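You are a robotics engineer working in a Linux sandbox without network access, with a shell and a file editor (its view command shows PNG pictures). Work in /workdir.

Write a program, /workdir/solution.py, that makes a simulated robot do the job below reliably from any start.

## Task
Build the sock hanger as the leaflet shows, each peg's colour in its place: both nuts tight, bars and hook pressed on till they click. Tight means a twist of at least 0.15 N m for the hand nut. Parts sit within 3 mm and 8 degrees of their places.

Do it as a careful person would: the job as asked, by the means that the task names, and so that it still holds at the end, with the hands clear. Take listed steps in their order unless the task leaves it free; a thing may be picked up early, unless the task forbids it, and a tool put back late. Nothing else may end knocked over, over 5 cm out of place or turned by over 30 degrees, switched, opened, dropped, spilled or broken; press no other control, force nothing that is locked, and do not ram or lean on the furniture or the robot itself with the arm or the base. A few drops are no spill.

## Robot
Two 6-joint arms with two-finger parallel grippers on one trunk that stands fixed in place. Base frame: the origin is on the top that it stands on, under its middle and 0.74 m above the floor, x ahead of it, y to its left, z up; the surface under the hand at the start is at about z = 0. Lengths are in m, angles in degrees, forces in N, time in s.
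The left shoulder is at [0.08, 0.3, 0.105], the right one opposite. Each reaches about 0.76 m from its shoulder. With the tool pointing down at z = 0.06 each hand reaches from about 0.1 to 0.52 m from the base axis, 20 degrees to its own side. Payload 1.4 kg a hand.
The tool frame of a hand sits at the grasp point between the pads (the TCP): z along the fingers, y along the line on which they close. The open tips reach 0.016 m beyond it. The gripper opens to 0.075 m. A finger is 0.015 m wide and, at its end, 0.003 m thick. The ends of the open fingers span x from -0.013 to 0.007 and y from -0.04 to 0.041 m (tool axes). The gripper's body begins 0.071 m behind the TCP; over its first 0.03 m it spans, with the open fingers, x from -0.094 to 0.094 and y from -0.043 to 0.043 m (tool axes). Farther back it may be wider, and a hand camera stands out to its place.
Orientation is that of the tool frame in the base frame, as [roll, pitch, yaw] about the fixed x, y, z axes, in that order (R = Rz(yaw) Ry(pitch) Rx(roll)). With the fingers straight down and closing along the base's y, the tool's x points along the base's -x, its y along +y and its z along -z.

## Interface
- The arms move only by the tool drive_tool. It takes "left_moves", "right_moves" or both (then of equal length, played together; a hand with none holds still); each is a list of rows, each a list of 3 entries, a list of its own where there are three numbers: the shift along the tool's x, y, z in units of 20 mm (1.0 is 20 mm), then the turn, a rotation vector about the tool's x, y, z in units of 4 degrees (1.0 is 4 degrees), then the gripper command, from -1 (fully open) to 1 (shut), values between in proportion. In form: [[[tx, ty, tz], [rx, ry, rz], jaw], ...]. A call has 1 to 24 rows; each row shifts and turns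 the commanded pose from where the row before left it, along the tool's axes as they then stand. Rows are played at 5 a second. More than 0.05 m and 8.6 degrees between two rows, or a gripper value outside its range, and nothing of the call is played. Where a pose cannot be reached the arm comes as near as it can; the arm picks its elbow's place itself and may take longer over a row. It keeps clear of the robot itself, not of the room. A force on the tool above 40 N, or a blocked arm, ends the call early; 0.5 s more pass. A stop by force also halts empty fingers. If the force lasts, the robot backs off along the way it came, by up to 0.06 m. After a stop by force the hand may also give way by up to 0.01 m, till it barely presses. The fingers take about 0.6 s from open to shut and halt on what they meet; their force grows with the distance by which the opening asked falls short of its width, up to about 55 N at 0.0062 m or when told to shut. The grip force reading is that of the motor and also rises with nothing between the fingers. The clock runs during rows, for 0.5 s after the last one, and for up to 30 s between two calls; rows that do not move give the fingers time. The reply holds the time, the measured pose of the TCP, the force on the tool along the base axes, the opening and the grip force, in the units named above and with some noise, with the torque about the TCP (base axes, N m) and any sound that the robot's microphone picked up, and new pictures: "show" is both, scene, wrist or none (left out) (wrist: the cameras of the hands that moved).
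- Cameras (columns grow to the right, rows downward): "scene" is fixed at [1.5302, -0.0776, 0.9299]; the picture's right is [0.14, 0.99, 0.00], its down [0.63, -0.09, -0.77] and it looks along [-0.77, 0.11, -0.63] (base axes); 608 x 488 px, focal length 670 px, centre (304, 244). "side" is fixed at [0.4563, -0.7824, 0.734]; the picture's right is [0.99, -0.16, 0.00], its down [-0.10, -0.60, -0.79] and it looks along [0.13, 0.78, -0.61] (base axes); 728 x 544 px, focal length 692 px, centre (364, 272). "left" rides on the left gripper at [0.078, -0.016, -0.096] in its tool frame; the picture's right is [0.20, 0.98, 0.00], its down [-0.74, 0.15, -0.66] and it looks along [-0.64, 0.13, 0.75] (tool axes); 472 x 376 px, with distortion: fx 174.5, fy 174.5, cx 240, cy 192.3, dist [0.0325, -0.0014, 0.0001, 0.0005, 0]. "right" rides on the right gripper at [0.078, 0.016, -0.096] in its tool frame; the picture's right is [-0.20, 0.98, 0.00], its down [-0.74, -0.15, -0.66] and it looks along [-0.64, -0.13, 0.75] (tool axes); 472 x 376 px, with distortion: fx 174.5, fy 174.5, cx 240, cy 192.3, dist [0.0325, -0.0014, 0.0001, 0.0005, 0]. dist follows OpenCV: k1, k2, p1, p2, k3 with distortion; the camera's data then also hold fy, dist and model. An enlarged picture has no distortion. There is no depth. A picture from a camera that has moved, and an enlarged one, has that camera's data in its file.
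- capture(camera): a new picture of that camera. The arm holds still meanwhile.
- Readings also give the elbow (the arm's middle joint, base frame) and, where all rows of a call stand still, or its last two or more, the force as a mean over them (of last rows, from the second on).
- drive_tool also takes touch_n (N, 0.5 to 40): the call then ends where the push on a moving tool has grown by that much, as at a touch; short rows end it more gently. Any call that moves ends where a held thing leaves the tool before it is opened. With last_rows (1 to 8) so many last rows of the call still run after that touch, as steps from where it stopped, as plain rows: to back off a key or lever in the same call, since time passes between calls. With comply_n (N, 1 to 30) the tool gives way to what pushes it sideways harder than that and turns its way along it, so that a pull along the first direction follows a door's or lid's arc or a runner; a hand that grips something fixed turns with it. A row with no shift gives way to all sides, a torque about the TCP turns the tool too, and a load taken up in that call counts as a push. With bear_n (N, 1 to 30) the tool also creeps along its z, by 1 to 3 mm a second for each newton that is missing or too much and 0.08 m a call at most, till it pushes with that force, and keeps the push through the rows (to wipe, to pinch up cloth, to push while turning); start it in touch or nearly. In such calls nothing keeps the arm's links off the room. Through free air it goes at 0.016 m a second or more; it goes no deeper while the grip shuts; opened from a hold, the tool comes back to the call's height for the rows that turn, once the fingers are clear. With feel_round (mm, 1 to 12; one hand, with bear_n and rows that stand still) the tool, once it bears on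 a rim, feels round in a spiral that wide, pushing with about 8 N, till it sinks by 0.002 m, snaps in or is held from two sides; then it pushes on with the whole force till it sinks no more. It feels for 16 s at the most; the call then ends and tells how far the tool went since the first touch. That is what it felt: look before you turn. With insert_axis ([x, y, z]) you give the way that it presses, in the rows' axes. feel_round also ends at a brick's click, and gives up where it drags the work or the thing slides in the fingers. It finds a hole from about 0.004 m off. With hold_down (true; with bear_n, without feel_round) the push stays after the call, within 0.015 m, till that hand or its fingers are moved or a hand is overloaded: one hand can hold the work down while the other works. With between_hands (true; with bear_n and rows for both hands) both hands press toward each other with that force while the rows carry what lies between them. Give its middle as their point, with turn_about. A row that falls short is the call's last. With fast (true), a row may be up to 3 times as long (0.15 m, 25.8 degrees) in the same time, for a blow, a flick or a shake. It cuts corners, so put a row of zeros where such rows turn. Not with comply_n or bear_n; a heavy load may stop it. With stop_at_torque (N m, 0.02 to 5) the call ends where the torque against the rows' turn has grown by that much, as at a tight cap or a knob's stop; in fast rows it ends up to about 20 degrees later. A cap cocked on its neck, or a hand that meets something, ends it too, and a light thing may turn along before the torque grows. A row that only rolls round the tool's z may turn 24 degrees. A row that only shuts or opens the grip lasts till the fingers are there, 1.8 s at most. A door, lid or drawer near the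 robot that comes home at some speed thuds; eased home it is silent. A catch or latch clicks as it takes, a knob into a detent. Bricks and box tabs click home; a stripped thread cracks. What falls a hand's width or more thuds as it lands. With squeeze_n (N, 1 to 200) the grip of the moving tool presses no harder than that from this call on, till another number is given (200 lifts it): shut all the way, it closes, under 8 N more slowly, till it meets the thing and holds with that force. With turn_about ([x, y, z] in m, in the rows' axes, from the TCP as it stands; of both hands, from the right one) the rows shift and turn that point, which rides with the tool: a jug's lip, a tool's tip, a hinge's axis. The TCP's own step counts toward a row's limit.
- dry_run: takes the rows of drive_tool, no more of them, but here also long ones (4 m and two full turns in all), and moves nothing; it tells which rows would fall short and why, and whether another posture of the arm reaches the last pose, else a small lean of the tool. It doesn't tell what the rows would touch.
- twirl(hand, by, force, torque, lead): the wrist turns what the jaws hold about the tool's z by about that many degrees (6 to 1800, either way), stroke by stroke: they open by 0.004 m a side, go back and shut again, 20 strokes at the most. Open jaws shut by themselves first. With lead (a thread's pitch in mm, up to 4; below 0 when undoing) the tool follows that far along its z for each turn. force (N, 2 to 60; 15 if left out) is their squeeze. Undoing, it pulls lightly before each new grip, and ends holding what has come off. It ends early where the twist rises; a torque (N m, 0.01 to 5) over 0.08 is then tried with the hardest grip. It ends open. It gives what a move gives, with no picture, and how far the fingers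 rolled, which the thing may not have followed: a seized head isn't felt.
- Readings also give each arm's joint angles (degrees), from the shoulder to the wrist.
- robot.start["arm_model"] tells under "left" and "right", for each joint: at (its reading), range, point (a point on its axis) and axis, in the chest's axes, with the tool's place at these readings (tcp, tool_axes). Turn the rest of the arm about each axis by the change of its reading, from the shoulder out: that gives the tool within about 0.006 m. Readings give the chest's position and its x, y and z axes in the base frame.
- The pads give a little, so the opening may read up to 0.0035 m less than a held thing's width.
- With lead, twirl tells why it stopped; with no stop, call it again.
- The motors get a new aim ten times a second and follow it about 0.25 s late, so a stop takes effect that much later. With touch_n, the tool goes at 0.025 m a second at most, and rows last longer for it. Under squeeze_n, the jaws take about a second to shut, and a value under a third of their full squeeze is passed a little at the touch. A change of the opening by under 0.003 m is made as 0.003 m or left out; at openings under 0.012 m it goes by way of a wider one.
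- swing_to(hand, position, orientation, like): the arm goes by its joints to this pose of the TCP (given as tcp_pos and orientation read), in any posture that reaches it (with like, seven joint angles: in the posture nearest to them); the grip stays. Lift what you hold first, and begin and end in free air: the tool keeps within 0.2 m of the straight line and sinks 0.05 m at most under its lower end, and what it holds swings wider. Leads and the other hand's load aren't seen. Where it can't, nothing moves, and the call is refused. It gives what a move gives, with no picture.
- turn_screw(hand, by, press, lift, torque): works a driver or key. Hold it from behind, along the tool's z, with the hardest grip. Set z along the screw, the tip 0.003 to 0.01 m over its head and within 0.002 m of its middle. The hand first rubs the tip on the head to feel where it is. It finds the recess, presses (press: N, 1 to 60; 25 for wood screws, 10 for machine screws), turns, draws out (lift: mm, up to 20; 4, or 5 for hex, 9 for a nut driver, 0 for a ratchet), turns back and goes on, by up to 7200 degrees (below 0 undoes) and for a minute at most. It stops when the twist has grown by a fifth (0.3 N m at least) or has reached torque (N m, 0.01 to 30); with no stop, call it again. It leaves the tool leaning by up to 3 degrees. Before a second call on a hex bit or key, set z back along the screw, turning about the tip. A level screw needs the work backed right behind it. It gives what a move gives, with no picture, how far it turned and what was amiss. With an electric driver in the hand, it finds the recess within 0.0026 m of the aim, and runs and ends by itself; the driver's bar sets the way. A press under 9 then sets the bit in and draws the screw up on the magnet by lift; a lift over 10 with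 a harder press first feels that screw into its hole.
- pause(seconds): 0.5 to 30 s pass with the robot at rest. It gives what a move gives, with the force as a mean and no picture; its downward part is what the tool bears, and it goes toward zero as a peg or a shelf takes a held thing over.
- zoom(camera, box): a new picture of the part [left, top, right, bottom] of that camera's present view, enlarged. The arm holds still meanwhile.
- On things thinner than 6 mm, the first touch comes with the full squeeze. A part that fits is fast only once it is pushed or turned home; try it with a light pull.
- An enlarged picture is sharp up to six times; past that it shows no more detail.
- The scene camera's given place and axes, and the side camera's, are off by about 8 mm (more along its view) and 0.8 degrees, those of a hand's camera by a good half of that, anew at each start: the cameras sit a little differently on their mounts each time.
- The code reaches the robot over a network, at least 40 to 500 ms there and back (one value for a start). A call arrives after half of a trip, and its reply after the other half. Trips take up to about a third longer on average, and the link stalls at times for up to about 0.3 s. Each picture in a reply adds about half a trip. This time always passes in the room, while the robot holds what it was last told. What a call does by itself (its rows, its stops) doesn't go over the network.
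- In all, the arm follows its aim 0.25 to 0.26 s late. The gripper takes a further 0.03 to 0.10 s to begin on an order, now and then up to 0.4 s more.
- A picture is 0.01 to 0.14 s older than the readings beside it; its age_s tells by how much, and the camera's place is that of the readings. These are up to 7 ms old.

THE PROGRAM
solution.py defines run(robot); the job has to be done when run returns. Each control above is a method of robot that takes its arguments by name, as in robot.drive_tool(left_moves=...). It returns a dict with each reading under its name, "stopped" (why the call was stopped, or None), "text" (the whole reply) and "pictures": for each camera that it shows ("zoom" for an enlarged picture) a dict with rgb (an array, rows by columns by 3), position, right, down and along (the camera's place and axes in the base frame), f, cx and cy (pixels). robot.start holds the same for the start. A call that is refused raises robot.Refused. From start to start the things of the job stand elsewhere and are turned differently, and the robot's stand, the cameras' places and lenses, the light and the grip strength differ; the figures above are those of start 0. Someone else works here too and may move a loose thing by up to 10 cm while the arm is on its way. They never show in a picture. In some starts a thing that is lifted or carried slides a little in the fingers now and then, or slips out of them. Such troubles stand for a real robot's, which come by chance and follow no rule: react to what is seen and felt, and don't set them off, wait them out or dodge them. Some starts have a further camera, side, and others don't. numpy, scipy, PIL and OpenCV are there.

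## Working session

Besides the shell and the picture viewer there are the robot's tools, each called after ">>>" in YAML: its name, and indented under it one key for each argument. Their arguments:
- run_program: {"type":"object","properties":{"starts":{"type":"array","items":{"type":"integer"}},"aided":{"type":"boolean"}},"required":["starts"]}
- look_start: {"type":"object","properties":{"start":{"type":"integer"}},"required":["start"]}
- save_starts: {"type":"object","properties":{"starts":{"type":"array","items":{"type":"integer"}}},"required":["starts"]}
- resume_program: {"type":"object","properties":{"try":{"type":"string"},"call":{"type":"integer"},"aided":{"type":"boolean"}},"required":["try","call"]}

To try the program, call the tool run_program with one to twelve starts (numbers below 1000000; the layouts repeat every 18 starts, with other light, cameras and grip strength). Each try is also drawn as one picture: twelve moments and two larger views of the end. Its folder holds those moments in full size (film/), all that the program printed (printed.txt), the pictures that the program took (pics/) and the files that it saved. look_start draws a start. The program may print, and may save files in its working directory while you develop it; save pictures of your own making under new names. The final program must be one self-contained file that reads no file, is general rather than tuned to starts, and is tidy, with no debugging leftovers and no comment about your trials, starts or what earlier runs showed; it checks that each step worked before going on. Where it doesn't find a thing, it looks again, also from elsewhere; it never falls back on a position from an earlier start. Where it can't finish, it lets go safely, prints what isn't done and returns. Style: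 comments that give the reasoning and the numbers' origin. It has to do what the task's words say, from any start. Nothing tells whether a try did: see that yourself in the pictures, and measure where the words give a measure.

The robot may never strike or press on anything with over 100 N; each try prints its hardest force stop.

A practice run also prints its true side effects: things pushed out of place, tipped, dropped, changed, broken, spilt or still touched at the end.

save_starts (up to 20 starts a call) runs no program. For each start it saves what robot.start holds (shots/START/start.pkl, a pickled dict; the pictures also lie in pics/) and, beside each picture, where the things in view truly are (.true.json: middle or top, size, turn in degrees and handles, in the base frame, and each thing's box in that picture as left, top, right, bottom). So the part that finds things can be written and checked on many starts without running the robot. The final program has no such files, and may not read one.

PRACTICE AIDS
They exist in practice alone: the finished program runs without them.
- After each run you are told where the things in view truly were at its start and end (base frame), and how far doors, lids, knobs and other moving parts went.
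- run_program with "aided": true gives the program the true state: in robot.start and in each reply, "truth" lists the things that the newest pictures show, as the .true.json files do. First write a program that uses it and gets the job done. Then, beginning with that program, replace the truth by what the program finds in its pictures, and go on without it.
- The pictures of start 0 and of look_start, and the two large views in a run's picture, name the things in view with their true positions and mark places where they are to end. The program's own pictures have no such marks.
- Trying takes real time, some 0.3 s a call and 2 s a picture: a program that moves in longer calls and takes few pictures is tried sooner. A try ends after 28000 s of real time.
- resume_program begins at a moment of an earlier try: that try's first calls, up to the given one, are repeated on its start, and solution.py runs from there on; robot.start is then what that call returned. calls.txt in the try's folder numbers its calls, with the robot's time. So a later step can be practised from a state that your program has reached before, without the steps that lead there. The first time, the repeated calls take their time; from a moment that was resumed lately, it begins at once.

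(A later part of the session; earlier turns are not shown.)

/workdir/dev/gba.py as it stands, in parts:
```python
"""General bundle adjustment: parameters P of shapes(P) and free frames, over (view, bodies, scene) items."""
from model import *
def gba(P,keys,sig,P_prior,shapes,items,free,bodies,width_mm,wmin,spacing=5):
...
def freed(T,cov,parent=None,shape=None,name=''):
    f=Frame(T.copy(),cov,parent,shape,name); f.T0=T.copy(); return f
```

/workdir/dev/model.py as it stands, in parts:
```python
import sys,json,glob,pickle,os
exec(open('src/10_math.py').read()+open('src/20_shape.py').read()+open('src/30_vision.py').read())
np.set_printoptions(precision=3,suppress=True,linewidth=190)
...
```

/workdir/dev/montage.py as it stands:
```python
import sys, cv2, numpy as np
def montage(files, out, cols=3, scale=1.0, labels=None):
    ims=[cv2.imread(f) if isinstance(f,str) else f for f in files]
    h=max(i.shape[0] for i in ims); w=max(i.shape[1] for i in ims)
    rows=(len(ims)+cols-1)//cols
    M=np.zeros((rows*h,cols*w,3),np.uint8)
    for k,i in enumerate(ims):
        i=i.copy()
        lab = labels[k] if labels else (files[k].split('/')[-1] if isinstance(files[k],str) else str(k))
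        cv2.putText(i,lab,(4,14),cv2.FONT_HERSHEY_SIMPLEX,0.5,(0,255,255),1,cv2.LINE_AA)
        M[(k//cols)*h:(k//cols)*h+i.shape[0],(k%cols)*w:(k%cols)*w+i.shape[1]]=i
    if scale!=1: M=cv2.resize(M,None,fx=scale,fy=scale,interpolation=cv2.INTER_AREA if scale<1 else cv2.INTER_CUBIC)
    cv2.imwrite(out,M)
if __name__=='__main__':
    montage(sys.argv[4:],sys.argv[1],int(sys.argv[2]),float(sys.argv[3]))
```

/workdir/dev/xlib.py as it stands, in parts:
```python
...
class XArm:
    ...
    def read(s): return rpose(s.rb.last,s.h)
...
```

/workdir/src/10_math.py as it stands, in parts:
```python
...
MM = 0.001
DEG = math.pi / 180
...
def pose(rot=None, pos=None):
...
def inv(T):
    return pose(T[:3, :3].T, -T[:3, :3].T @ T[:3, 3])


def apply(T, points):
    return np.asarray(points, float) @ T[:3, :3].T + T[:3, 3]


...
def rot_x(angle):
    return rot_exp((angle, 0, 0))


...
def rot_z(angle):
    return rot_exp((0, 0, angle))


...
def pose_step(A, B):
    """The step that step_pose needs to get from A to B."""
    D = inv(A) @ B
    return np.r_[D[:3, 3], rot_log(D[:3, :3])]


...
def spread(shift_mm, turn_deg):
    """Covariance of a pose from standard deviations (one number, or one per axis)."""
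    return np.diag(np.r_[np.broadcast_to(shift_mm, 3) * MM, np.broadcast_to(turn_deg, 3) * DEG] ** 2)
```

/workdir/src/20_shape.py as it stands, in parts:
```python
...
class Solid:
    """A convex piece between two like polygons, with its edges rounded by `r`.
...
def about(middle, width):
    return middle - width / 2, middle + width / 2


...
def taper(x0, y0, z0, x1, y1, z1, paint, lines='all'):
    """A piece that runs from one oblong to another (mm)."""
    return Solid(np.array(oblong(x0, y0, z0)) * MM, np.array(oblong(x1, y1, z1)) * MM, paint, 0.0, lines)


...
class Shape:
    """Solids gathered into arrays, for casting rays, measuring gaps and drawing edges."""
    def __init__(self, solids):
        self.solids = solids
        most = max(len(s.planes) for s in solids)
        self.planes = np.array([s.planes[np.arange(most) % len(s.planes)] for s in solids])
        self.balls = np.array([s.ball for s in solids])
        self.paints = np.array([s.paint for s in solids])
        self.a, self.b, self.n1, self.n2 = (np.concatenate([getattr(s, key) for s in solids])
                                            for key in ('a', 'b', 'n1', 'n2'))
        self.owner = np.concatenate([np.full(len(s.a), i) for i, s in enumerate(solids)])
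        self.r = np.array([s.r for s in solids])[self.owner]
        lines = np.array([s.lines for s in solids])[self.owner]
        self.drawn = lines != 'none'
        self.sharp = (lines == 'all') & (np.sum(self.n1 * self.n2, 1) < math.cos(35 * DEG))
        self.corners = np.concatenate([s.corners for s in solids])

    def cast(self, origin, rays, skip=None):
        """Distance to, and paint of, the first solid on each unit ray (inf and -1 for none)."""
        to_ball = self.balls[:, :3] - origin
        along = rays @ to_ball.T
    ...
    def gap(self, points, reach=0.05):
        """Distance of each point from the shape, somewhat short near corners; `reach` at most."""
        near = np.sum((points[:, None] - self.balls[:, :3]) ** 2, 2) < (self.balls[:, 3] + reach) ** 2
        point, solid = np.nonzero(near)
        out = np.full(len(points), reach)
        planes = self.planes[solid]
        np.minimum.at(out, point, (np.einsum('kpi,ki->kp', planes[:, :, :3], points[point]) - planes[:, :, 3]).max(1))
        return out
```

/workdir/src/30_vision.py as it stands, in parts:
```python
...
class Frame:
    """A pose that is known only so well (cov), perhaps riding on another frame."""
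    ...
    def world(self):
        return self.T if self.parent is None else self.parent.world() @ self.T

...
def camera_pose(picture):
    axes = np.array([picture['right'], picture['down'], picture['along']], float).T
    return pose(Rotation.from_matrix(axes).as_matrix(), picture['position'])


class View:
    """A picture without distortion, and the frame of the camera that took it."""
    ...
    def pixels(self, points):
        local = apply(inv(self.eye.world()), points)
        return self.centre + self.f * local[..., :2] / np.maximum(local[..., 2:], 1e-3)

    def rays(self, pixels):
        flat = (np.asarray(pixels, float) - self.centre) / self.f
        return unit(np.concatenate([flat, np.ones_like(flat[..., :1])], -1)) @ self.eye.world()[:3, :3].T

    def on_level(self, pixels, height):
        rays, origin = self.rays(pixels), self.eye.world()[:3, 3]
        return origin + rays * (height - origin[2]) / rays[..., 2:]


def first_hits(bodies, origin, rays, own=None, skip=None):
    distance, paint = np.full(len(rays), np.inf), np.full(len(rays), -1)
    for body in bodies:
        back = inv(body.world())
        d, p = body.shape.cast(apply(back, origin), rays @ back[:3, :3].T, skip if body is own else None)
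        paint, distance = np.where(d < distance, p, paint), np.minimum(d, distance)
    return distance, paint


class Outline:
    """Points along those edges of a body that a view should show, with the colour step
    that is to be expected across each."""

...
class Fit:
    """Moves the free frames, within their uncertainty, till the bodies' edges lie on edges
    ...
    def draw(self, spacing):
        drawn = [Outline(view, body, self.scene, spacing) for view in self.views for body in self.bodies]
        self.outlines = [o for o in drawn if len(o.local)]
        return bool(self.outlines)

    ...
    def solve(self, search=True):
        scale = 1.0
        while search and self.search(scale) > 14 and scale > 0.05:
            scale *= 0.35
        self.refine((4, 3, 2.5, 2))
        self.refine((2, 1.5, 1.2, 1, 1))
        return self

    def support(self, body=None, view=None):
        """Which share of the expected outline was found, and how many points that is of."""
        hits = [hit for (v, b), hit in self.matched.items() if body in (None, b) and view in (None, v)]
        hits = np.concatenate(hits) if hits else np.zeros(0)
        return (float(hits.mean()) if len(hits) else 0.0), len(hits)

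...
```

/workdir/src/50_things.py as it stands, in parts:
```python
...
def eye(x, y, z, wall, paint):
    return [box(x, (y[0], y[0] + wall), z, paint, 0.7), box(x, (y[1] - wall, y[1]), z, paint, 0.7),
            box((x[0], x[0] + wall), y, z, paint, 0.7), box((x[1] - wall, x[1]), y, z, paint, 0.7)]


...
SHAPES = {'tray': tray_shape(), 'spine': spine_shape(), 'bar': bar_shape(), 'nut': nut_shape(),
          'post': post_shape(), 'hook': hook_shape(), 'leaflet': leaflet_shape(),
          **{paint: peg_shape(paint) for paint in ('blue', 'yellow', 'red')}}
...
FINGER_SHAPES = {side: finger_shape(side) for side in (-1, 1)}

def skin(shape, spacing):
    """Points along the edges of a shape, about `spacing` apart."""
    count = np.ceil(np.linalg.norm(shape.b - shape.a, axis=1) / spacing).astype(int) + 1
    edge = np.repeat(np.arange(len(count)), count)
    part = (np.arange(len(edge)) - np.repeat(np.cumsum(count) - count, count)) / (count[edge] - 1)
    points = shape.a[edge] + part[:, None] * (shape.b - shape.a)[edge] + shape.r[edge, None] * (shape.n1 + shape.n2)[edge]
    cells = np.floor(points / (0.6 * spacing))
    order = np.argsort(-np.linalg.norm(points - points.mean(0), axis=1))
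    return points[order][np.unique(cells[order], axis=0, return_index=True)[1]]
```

```bash
cd /workdir; cat runs/005_start2/pics/00[2-4]*.json; echo; python3 - <<'E'
import pickle
s,L=pickle.load(open('runs/005_start2/log.pkl','rb')) if 0 else (None,None)
x=pickle.load(open('runs/005_start2/log.pkl','rb'))
print(type(x),len(x))
L=x[1] if len(x)==2 else x
for e in L[:8]:
    print(str(e)[:700]); print()
E
cat runs/005_start2/calls.txt | head -12; cat runs/010_start2/printed.txt | head -40
```

```text
{"position": [0.216, 0.2756, 0.2376], "right": [-0.2003, 0.9797, -0.0046], "down": [0.7365, 0.1537, 0.6587], "along": [0.6461, 0.1285, -0.7524], "f": 174.5, "cx": 240.0, "cy": 192.3, "fy": 174.5, "dist": [0.0325, -0.0014, 0.0001, 0.0005, 0], "model": "radial", "age_s": 0.1}{"position": [0.2159, 0.2756, 0.2377], "right": [-0.2003, 0.9797, -0.0037], "down": [0.7377, 0.1533, 0.6575], "along": [0.6447, 0.1289, -0.7535], "f": 745.6, "cx": 326.9, "cy": 392.6, "age_s": 0.086}{"position": [0.2159, 0.2756, 0.2377], "right": [-0.2002, 0.9797, -0.0036], "down": [0.7379, 0.1533, 0.6573], "along": [0.6445, 0.1289, -0.7536], "f": 928.0, "cx": 585.8, "cy": 298.0, "age_s": 0.083}
<class 'tuple'> 2
(1, 'drive_tool', {'left_moves': [[[0.48430436383330017, -0.0069287571112408896, -0.8207812321517053], [-0.049702528989025226, -1.2749883205967705, 0.006675884243497028], -1.0], [[0.409421433215842, -0.004218121992181107, -0.8606026103991903], [-0.049702528989025226, -1.2749883205967705, 0.006675884243497028], -1.0], [[0.3312968199399038, -0.001345387170314424, -0.8936001133541918], [-0.049702528989025226, -1.2749883205967705, 0.006675884243497028], -1.0]]}, {'stopped': None, 'text': "time: 1.2\nleft_tcp_pos: [0.3705, 0.2947, 0.1692]\nleft_orientation: [-179.6, 14.1, -179.9]\nleft_wrist_force: [5.8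, 0.2, 3.3]\nleft_wrist_torque: [-0.03, 0.07, 0.01]\nleft_grip_width: 0.075\nleft_grasp_force: 

(2, 'drive_tool', {'left_moves': [[[1.4173106242700182, -0.0833333333333334, 0.13787085300783972], [0.0, 1.2499999999999998, 0.0], -1.0], [[1.399901092849743, -0.08333333333333343, 0.26087297295019685], [0.0, 1.2499999999999998, 0.0], -1.0], [[1.3718374688294903, -0.08333333333333344, 0.38188969204899526], [0.0, 1.2499999999999998, 0.0], -1.0]], 'show': 'wrist'}, {'stopped': None, 'text': "time: 2.5\nleft_tcp_pos: [0.2955, 0.2918, 0.1415]\nleft_orientation: [-179.8, 0.2, 179.9]\nleft_wrist_force: [2.8, 0.6, 1.5]\nleft_wrist_torque: [-0.01, 0.0, -0.03]\nleft_grip_width: 0.075\nleft_grasp_force: 0.2\nleft_joint angles: [1.6, 1.5, 0.0, 99.3, 79.0, 89.8, 1.5]\nleft_elbow: [0.0869, 0.2991, 0.3692

(3, 'zoom', {'camera': 'left', 'box': [163, 100, 274, 188]}, {'stopped': None, 'text': '4.27 times; it has an f, cx and cy of its own', '4.27 times; it has an f, cx and cy of its own': '', 'pictures': {'zoom': {'position': array([0.2159, 0.2756, 0.2377]), 'right': array([-0.2003,  0.9797, -0.0037]), 'down': array([0.7377, 0.1533, 0.6575]), 'along': array([ 0.6447,  0.1289, -0.7535]), 'f': 745.6, 'cx': 326.9, 'cy': 392.6, 'age_s': 0.086}}})

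(4, 'zoom', {'camera': 'left', 'box': [129, 136, 218, 207]}, {'stopped': None, 'text': '5.32 times; it has an f, cx and cy of its own', '5.32 times; it has an f, cx and cy of its own': '', 'pictures': {'zoom': {'position': array([0.2159, 0.2756, 0.2377]), 'right': array([-0.2002,  0.9797, -0.0036]), 'down': array([0.7379, 0.1533, 0.6573]), 'along': array([ 0.6445,  0.1289, -0.7536]), 'f': 928.0, 'cx': 585.8, 'cy': 298.0, 'age_s': 0.083}}})

(5, 'drive_tool', {'left_moves': [[[-0.1666666666666668, 0.1666666666666668, 0.0], [0.1272466003659731, -0.18172697867737495, 1.4544352975316437], -1.0], [[-0.1489108454672269, 0.18270444101391692, 0.0004504348826051625], [0.1272466003659731, -0.18172697867737495, 1.4544352975316437], -1.0], [[-0.12961730570080682, 0.19686194967161535, 0.0005314037162545481], [0.1272466003659731, -0.18172697867737495, 1.4544352975316437], -1.0], [[-0.10898941513456056, 0.2089899623295629, 0.00024205303128381839], [0.1272466003659731, -0.18172697867737495, 1.4544352975316437], -1.0], [[-0.08724460655149968, 0.21896064102312893, -0.0004145672082548409], [0.1272466003659731, -0.18172697867737495, 1.454435297531

(6, 'zoom', {'camera': 'left', 'box': [155, 106, 262, 191]}, {'stopped': None, 'text': '4.43 times; it has an f, cx and cy of its own', '4.43 times; it has an f, cx and cy of its own': '', 'pictures': {'zoom': {'position': array([0.2842, 0.4111, 0.2198]), 'right': array([ 0.851 ,  0.5243, -0.0303]), 'down': array([ 0.3527, -0.528 ,  0.7727]), 'along': array([ 0.3891, -0.6682, -0.6342]), 'f': 773.9, 'cx': 374.4, 'cy': 380.8, 'age_s': 0.095}}})

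(7, 'zoom', {'camera': 'left', 'box': [207, 157, 286, 220]}, {'stopped': None, 'text': '5.98 times; it has an f, cx and cy of its own', '5.98 times; it has an f, cx and cy of its own': '', 'pictures': {'zoom': {'position': array([0.2841, 0.4112, 0.2198]), 'right': array([ 0.8508,  0.5247, -0.0311]), 'down': array([ 0.3536, -0.5277,  0.7724]), 'along': array([ 0.3889, -0.6681, -0.6344]), 'f': 1043.3, 'cx': 197.4, 'cy': 210.8, 'age_s': 0.091}}})

(8, 'drive_tool', {'left_moves': [[[-0.4371915827685401, -1.1193394733678528, 0.07708867178073162], [0.06528376720616025, 0.24936489704161185, 0.495879443250383], -1.0], [[-0.47698389479771613, -1.1031687882458983, 0.07419561135052441], [0.06528376720616025, 0.24936489704161185, 0.495879443250383], -1.0], [[-0.5161359005425271, -1.0856463750316383, 0.0705385040372851], [0.06528376720616025, 0.24936489704161185, 0.495879443250383], -1.0], [[-0.5545880059428568, -1.0667989049447615, 0.06612291639805032], [0.06528376720616025, 0.24936489704161185, 0.495879443250383], -1.0], [[-0.5922816822710643, -1.0466550661008325, 0.060955569488107424], [0.06528376720616025, 0.24936489704161185, 0.4958794432

1 1.2 s drive_tool
2 2.5 s drive_tool
3 2.7 s zoom
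4 2.9 s zoom
5 6.1 s drive_tool
6 6.3 s zoom
7 6.5 s zoom
8 8.3 s drive_tool
9 8.5 s zoom
10 8.7 s zoom
11 11.7 s drive_tool
12 11.9 s zoom
swing 60 took 0.9 [0.4455, -0.037, 0.0663] [1.1, -1.1, 0.7] None
swing 45 took 0.9 [0.4457, -0.0371, 0.0546] [1.0, -0.6, 1.7] None
swing 35 took 0.9 [0.446, -0.0365, 0.044] [-1.3, 2.1, 0.1] None
swing 30 took 0.9 [0.4465, -0.0376, 0.0391] [1.9, -2.7, 0.9] None
swing 25 took 0.8 [0.446, -0.0378, 0.0339] [0.1, 1.5, 1.5] None
swing 20 took 0.9 [0.4461, -0.038, 0.0335] [-1.1, 0.4, 7.2] None
swing 15 took 0.8 [0.4462, -0.0378, 0.0334] [0.6, -0.1, 7.6] None
swing 10 took 0.9 [0.4462, -0.0376, 0.033] [-2.0, 0.2, 10.7] None
swing 0 took 0.9 [0.4461, -0.0378, 0.0324] [-2.4, 2.8, 13.8] None
swing -15 took 0.8 [0.4457, -0.0375, 0.0313] [-5.7, 4.4, 18.3] None
swing 60 took 1.3 [0.4414, -0.0345, 0.0544] [-2.0, 1.7, -0.9] None
spine 140 took 0.9 [0.4408, 0.0673, 0.1346] [5.4, -3.6, 2.7] None
spine 125 took 0.9 [0.44, 0.0675, 0.1198] [1.5, -0.4, 0.1] None
spine 118 took 0.9 [0.4404, 0.068, 0.1132] [3.3, -2.5, 1.0] None
spine 112 took 0.9 [0.4415, 0.0676, 0.1096] [1.9, -2.1, 2.9] None
spine 106 took 0.8 [0.4426, 0.0671, 0.1063] [3.2, -2.5, 2.3] None
spine 100 took 0.9 [0.4431, 0.0666, 0.1038] [3.4, -1.3, 6.1] None
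spine 90 took 0.9 [0.444, 0.0657, 0.1024] [-0.6, -0.4, 5.9] None
spine 140 took 0.9 [0.4401, 0.0686, 0.1435] [-1.9, 1.2, -2.5] None
```

```bash
cd /workdir; python3 - <<'E'
import re
s=open('src/20_shape.py').read()
s=s.replace("""        self.corners = np.concatenate([s.corners for s in solids])

    def cast""","""        self.corners = np.concatenate([s.corners for s in solids])
        self.low, self.high = self.corners.min(0) - self.r.max(), self.corners.max(0) + self.r.max()
        self.middle, self.radius = (self.low + self.high) / 2, np.linalg.norm(self.high - self.low) / 2

    def cast""")
s=s.replace('''        near = np.sum((points[:, None] - self.balls[:, :3]) ** 2, 2) < (self.balls[:, 3] + reach) ** 2
        point, solid = np.nonzero(near)
        out = np.full(len(points), reach)
        planes = self.planes[solid]
        np.minimum.at(out, point, (np.einsum('kpi,ki->kp', planes[:, :, :3], points[point]) - planes[:, :, 3]).max(1))
        return out
''','''        out = np.full(len(points), reach)
        close = np.nonzero(np.all((points > self.low - reach) & (points < self.high + reach), 1))[0]
        for solid in self.solids if len(close) else ():
            beyond = points[close] @ solid.planes[:, :3].T - solid.planes[:, 3]
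            out[close] = np.minimum(out[close], beyond.max(1))
        return out

    def skin(self, spacing):
        """Points on the surface, about `spacing` apart, the corners among them."""
        points = []
        for solid in self.solids:
            low, high = np.split(solid.corners, 2)
            count = int(np.linalg.norm(high - low, axis=1).max() / spacing) + 2
            rings = [low + t * (high - low) for t in np.linspace(0, 1, count)]
            for cap in (low, high):
                count = int(np.linalg.norm(cap - cap.mean(0), axis=1).max() / spacing) + 2
                rings += [cap.mean(0) + t * (cap - cap.mean(0)) for t in np.linspace(0, 1, count)[:-1]]
            for ring in rings:
                for a, b in zip(ring, np.roll(ring, 1, 0)):
                    points.append(np.linspace(a, b, int(np.linalg.norm(b - a) / spacing) + 1, endpoint=False))
        points = np.concatenate(points)
        points = points[np.argsort(-np.linalg.norm(points - self.middle, axis=1))]
        points = points[self.gap(points) > -self.r.max() - 0.5 * MM]
        return points[np.unique(np.floor(points / (0.8 * spacing)), axis=0, return_index=True)[1]]
''')
open('src/20_shape.py','w').write(s)

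s=open('src/30_vision.py').read()
s=s.replace('''    for body in bodies:
        back = inv(body.world())
        d, p = body.shape.cast(apply(back, origin), rays @ back[:3, :3].T, skip if body is own else None)
        paint, distance = np.where(d < distance, p, paint), np.minimum(d, distance)
''','''    for body in bodies:
        T = body.world()
        start = (origin - T[:3, 3]) @ T[:3, :3]
        to_middle = T[:3, :3] @ (body.shape.middle - start)
        beside = to_middle @ to_middle - np.maximum(rays @ to_middle, 0) ** 2
        near = np.nonzero(beside < body.shape.radius ** 2)[0]
        if len(near):
            d, p = body.shape.cast(start, rays[near] @ T[:3, :3], skip[near] if body is own else None)
            paint[near], distance[near] = np.where(d < distance[near], p, paint[near]), np.minimum(d, distance[near])
''')
s=s.replace('''    def on_level(self''','''    def shows(self, body):
        """Whether the ball round a body reaches into the picture."""
        x, y, z = apply(inv(self.eye.world()) @ body.world(), body.shape.middle)
        low, high = -self.centre / self.f, (self.size - self.centre) / self.f
        inside = np.r_[(x, y) - low * z, high * z - (x, y)] / np.hypot(1, np.r_[low, high])
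        return min(inside.min(), z) > -body.shape.radius

    def on_level(self''')
s=s.replace('''        drawn = [Outline(view, body, self.scene, spacing) for view in self.views for body in self.bodies]
''','''        drawn = []
        for view in self.views:
            scene = [body for body in self.scene if view.shows(body)]
            drawn += [Outline(view, body, scene, spacing) for body in self.bodies if body in scene]
''')
open('src/30_vision.py','w').write(s)

s=open('src/50_things.py').read()
i=s.index("def skin(shape")
s=s[:i].rstrip()+"\n"
open('src/50_things.py','w').write(s)
E
cat > dev/env.py <<'E'
import sys,os,json,glob,pickle,time,itertools
SRC=sorted(glob.glob('/workdir/src/*.py'))
for _f in SRC: exec(compile(open(_f).read(),_f,'exec'))
np.set_printoptions(precision=2,suppress=True,linewidth=190)
sys.path.insert(0,'/workdir/dev')
from montage import montage
KIT=pose(rot_z(-45*DEG),(0.5165,-0.0075,0))
def at(u,v,z,a=0): return KIT@pose(rot_z(a*DEG),np.array([u,v,z])*MM)
def loadpic(f):
    j=json.load(open(f[:-4]+'.json')); j['rgb']=cv2.imread(f)[:,:,::-1].copy()
    if 'dist' in j:
        K=np.array([[j['f'],0,j['cx']-.5],[0,j['fy'],j['cy']-.5],[0,0,1]]); j['rgb']=cv2.undistort(j['rgb'],K,np.array(j['dist']))
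    return j
def overlay(view,bodies,scene,scale=1,spacing=3):
    im=cv2.resize(view.rgb[:,:,::-1].copy(),None,fx=scale,fy=scale,interpolation=cv2.INTER_CUBIC)
    scene=[b for b in scene if view.shows(b)]
    for b in bodies:
        if not view.shows(b): continue
        o=Outline(view,b,scene,spacing/scale)
        for (u,v),pl in zip(o.start,o.plain):
            im[min(int((v+.5)*scale),im.shape[0]-1),min(int((u+.5)*scale),im.shape[1]-1)]=(0,255,0) if pl else (255,0,255)
            if scale<=1: im[min(int((v+.5)*scale)+1,im.shape[0]-1),min(int((u+.5)*scale),im.shape[1]-1)]=(0,255,0) if pl else (255,0,255)
    return im
MMD=np.array([1e3]*3+[1/DEG]*3)
E
cat > /tmp/t1.py <<'E'
exec(open('dev/env.py').read())
ims=[]
for n in (0,2,5,14,7,9):
    st=pickle.load(open(f'shots/{n}/start.pkl','rb'))
    for cam in ('scene','side'):
        if cam not in st['pictures']: continue
        p=st['pictures'][cam]; E=Frame(camera_pose(p),spread((8,8,14),.8)); v=View(p,E)
        tray=Frame(KIT,None,None,SHAPES['tray']); B=[tray,Frame(at(0,0,88),shape=SHAPES['spine'])]+[Frame(at(222.7+41*i,0,20),shape=SHAPES['bar']) for i in range(4)]
        L=Frame(at(-74,-173,0,7),spread((6,6,.1),(.05,.05,2)),shape=SHAPES['leaflet'])
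        t=time.time(); f=Fit([v],B,B+[L],[E]).solve(); f2=Fit([v],[L],B+[L],[L]).solve()
        print(n,cam,np.round(f.support(),2),np.round(f2.support(),2),pose_step(KIT,L.T)*MMD,round(time.time()-t,2))
        if len(ims)<6: ims.append(overlay(v,B+[L],B+[L]))
montage(ims,'view/a.png',3,.85)
print([len(x) for x in (FINGER_SHAPES[1].skin(.007),SHAPES['bar'].skin(.01),SHAPES['leaflet'].skin(.03))])
E
python3 /tmp/t1.py
```

```text
0 scene [  0.92 496.  ] [ 0.75 64.  ] [ -72.57 -175.31    0.     -0.     -0.01    2.22] 0.1
0 side [  0.86 651.  ] [ 0.31 75.  ] [ -72.8  -158.33    0.     -0.      0.      5.24] 0.14
2 scene [  0.86 474.  ] [ 0.93 58.  ] [ -82.35 -185.52    0.01    0.      0.01    6.71] 0.1
2 side [  0.91 616.  ] [ 0.71 76.  ] [ -81.63 -175.89    0.01    0.01    0.      7.18] 0.13
5 scene [  0.84 559.  ] [ 0.99 67.  ] [ -76.54 -170.34    0.01   -0.      0.03    1.68] 0.11
5 side [  0.91 659.  ] [ 0.94 82.  ] [ -76.52 -163.45    0.      0.04    0.      2.23] 0.12
14 scene [  0.84 558.  ] [ 0.95 62.  ] [ -92.36 -185.25    0.02   -0.      0.01    6.06] 0.12
14 side [  0.82 536.  ] [ 0.62 61.  ] [ -75.57 -178.06    0.     -0.02    0.      7.01] 0.13
7 scene [  0.88 546.  ] [ 0.94 69.  ] [ -71.04 -172.99    0.01   -0.      0.03   -2.62] 0.1
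7 side [  0.89 385.  ] [ 0.96 51.  ] [ -72.82 -173.29    0.     -0.      0.01   -2.36] 0.1
9 scene [  0.82 455.  ] [ 0.54 50.  ] [ -67.11 -176.08   -0.      0.      0.      6.74] 0.1
9 side [  0.82 283.  ] [ 0.45 33.  ] [ -67.09 -177.16   -0.      0.      0.      5.46] 0.1
[484, 120, 400]
```

View /workdir/view/a.png

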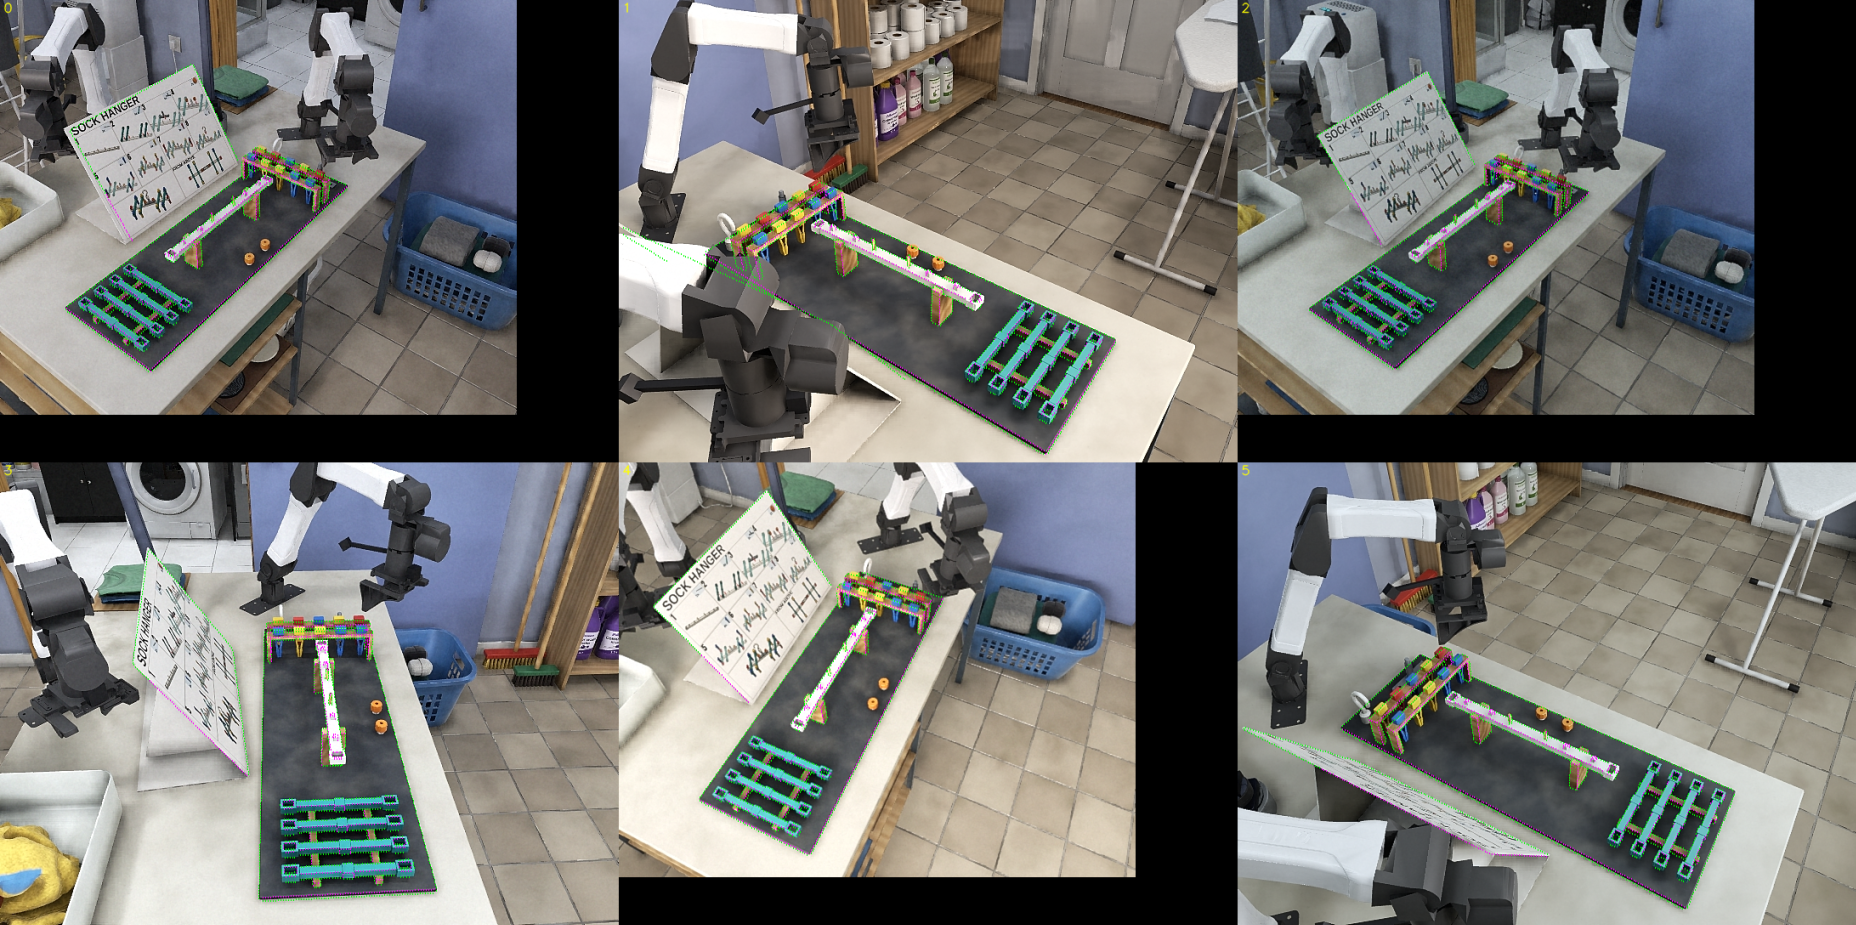

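```bash
cd /workdir; cat > dev/leaf2.py <<'E'
exec(open('dev/env.py').read())
src=open('dev/gba.py').read().replace('from model import *',''); exec(src)
P=dict(w=420,s=297,lean=30,z0=3,t=3,d=190,bt=3,bw=420,front=0,sw=260,sy0=183,sy1=108,sz=180)
def shp(P):
    p=type('p',(),P); B=pose(rot_x(p.lean*DEG),(0,0,p.z0*MM)); board=box(about(0,p.w),(-p.t,0),(0,p.s),'paper',lines='outline')
    return {'leaflet':Shape([Solid(*np.split(apply(B,board.corners),2),'paper',lines='outline'),box(about(0,p.bw),(-p.d,p.front),(0,p.bt),'paper',lines='outline'),
      taper(about(0,p.sw),about(-p.sy0,3),3,about(0,p.sw),about(-p.sy1,3),p.sz,'paper','outline')])}
items=[];free=[];bodies=[];names=[]
for d in sorted(glob.glob('shots/*')):
    st=pickle.load(open(d+'/start.pkl','rb'))
    B=[Frame(KIT,None,None,SHAPES['tray']),Frame(at(0,0,88),shape=SHAPES['spine'])]+[Frame(at(222.7+41*i,0,20),shape=SHAPES['bar']) for i in range(4)]
    L=freed(at(-74,-173,0,2),spread((12,12,.01),(.01,.01,4)),None,SHAPES['leaflet'],'leaflet'); V=[]
    for cam in ('scene','side'):
        if cam not in st['pictures']: continue
        p=st['pictures'][cam]; E=Frame(camera_pose(p),spread((8,8,14),.8)); v=View(p,E); Fit([v],B,B+[L],[E]).solve(); V.append(v)
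    f=Fit(V,[L],B+[L],[L]).solve(); print(d,len(V),np.round(f.support(),2),(pose_step(KIT,L.T)*MMD)[[0,1,5]])
    if f.support()[0]>.55: free.append(L); bodies.append(L); items+=[(v,[L],B+[L]) for v in V]; names+=[d]*len(V)
PI=dict(P)
for w in (8,8,6,6,4,4,3,3,2,2): gba(P,list(P),lambda k:1 if k in('t','bt','z0') else 10,PI,shp,items,free,bodies,w,1.5)
print({k:round(v,1) for k,v in P.items()})
def crop(it):
    v=it[0]; px=v.pixels(apply(it[1][0].world(),it[1][0].shape.corners)); c=(px.min(0)+px.max(0))/2; im=overlay(*it,scale=2,spacing=8)
    x,y=np.clip((c*2-(300,260)).astype(int),0,None); return im[y:y+520,x:x+600]
side=[(n,it) for n,it in zip(names,items) if it[0].size[0]!=608]
montage([crop(it) for n,it in side[:9]],'view/a.png',3,1,[n for n,it in side[:9]])
E
python3 dev/leaf2.py
```

```text
shots/0 2 [  0.41 137.  ] [ -57.51 -175.62   -0.99]
shots/1 2 [  0.45 124.  ] [ -99.47 -153.13   -1.02]
shots/10 2 [  0.98 126.  ] [ -76.11 -172.89   -5.88]
shots/100 2 [  0.94 120.  ] [ -79.21 -170.86   -6.67]
shots/11 2 [  0.91 119.  ] [ -64.47 -169.12   -9.94]
shots/12 2 [  0.92 129.  ] [ -56.2  -184.37   -0.36]
shots/13 2 [  0.96 112.  ] [ -91.98 -170.36   -3.55]
shots/14 2 [  0.53 152.  ] [ -86.96 -178.55    6.75]
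shots/15 2 [  0.88 120.  ] [ -89.82 -176.96    0.09]
shots/16 2 [  0.63 143.  ] [ -73.7  -181.71    8.57]
shots/17 2 [  0.99 110.  ] [ -68.96 -174.76   -5.52]
shots/18 2 [  0.95 125.  ] [ -62.22 -178.74   -1.54]
shots/19 2 [  0.42 121.  ] [-106.08 -168.35   -0.16]
shots/2 2 [  0.64 110.  ] [ -79.58 -176.97    7.63]
shots/20 2 [  0.91 118.  ] [ -80.27 -183.01    6.2 ]
shots/20002 2 [  0.6 134. ] [ -79.   -166.52   -0.38]
shots/3 2 [  0.86 116.  ] [ -68.12 -172.61   -4.21]
shots/300003 2 [  0.77 117.  ] [ -90.92 -177.36    0.2 ]
shots/4 2 [  0.54 127.  ] [ -82.52 -166.12    0.12]
shots/5 2 [  0.75 126.  ] [ -74.26 -163.43    2.19]
shots/54321 2 [ 0.56 98.  ] [ -86.83 -169.82    0.52]
shots/6 2 [  0.98 123.  ] [ -65.51 -179.04   -0.86]
shots/7 2 [  0.94 120.  ] [ -71.5  -173.07   -2.69]
shots/777777 2 [  0.93 115.  ] [ -89.66 -176.76    0.06]
shots/8 2 [  0.58 127.  ] [ -73.6  -174.59    0.83]
shots/9 2 [ 0.95 95.  ] [ -73.1  -169.37   -9.12]
iter 8 5285 1.828 7.95
iter 8 5272 1.429 5.97
iter 6 5255 1.086 3.16
iter 6 5276 1.069 0.71
iter 4 5199 0.752 0.98
iter 4 5190 0.707 0.66
iter 3 5162 0.596 0.78
iter 3 5197 0.583 0.74
iter 2 5172 0.486 1.3
iter 2 5180 0.485 0.41
{'w': 423.6, 's': 301.2, 'lean': 30.0, 'z0': 4.0, 't': 2.8, 'd': 191.2, 'bt': 4.0, 'bw': 420.2, 'front': -3.7, 'sw': 262.5, 'sy0': 180.8, 'sy1': 116.2, 'sz': 193.6}
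```

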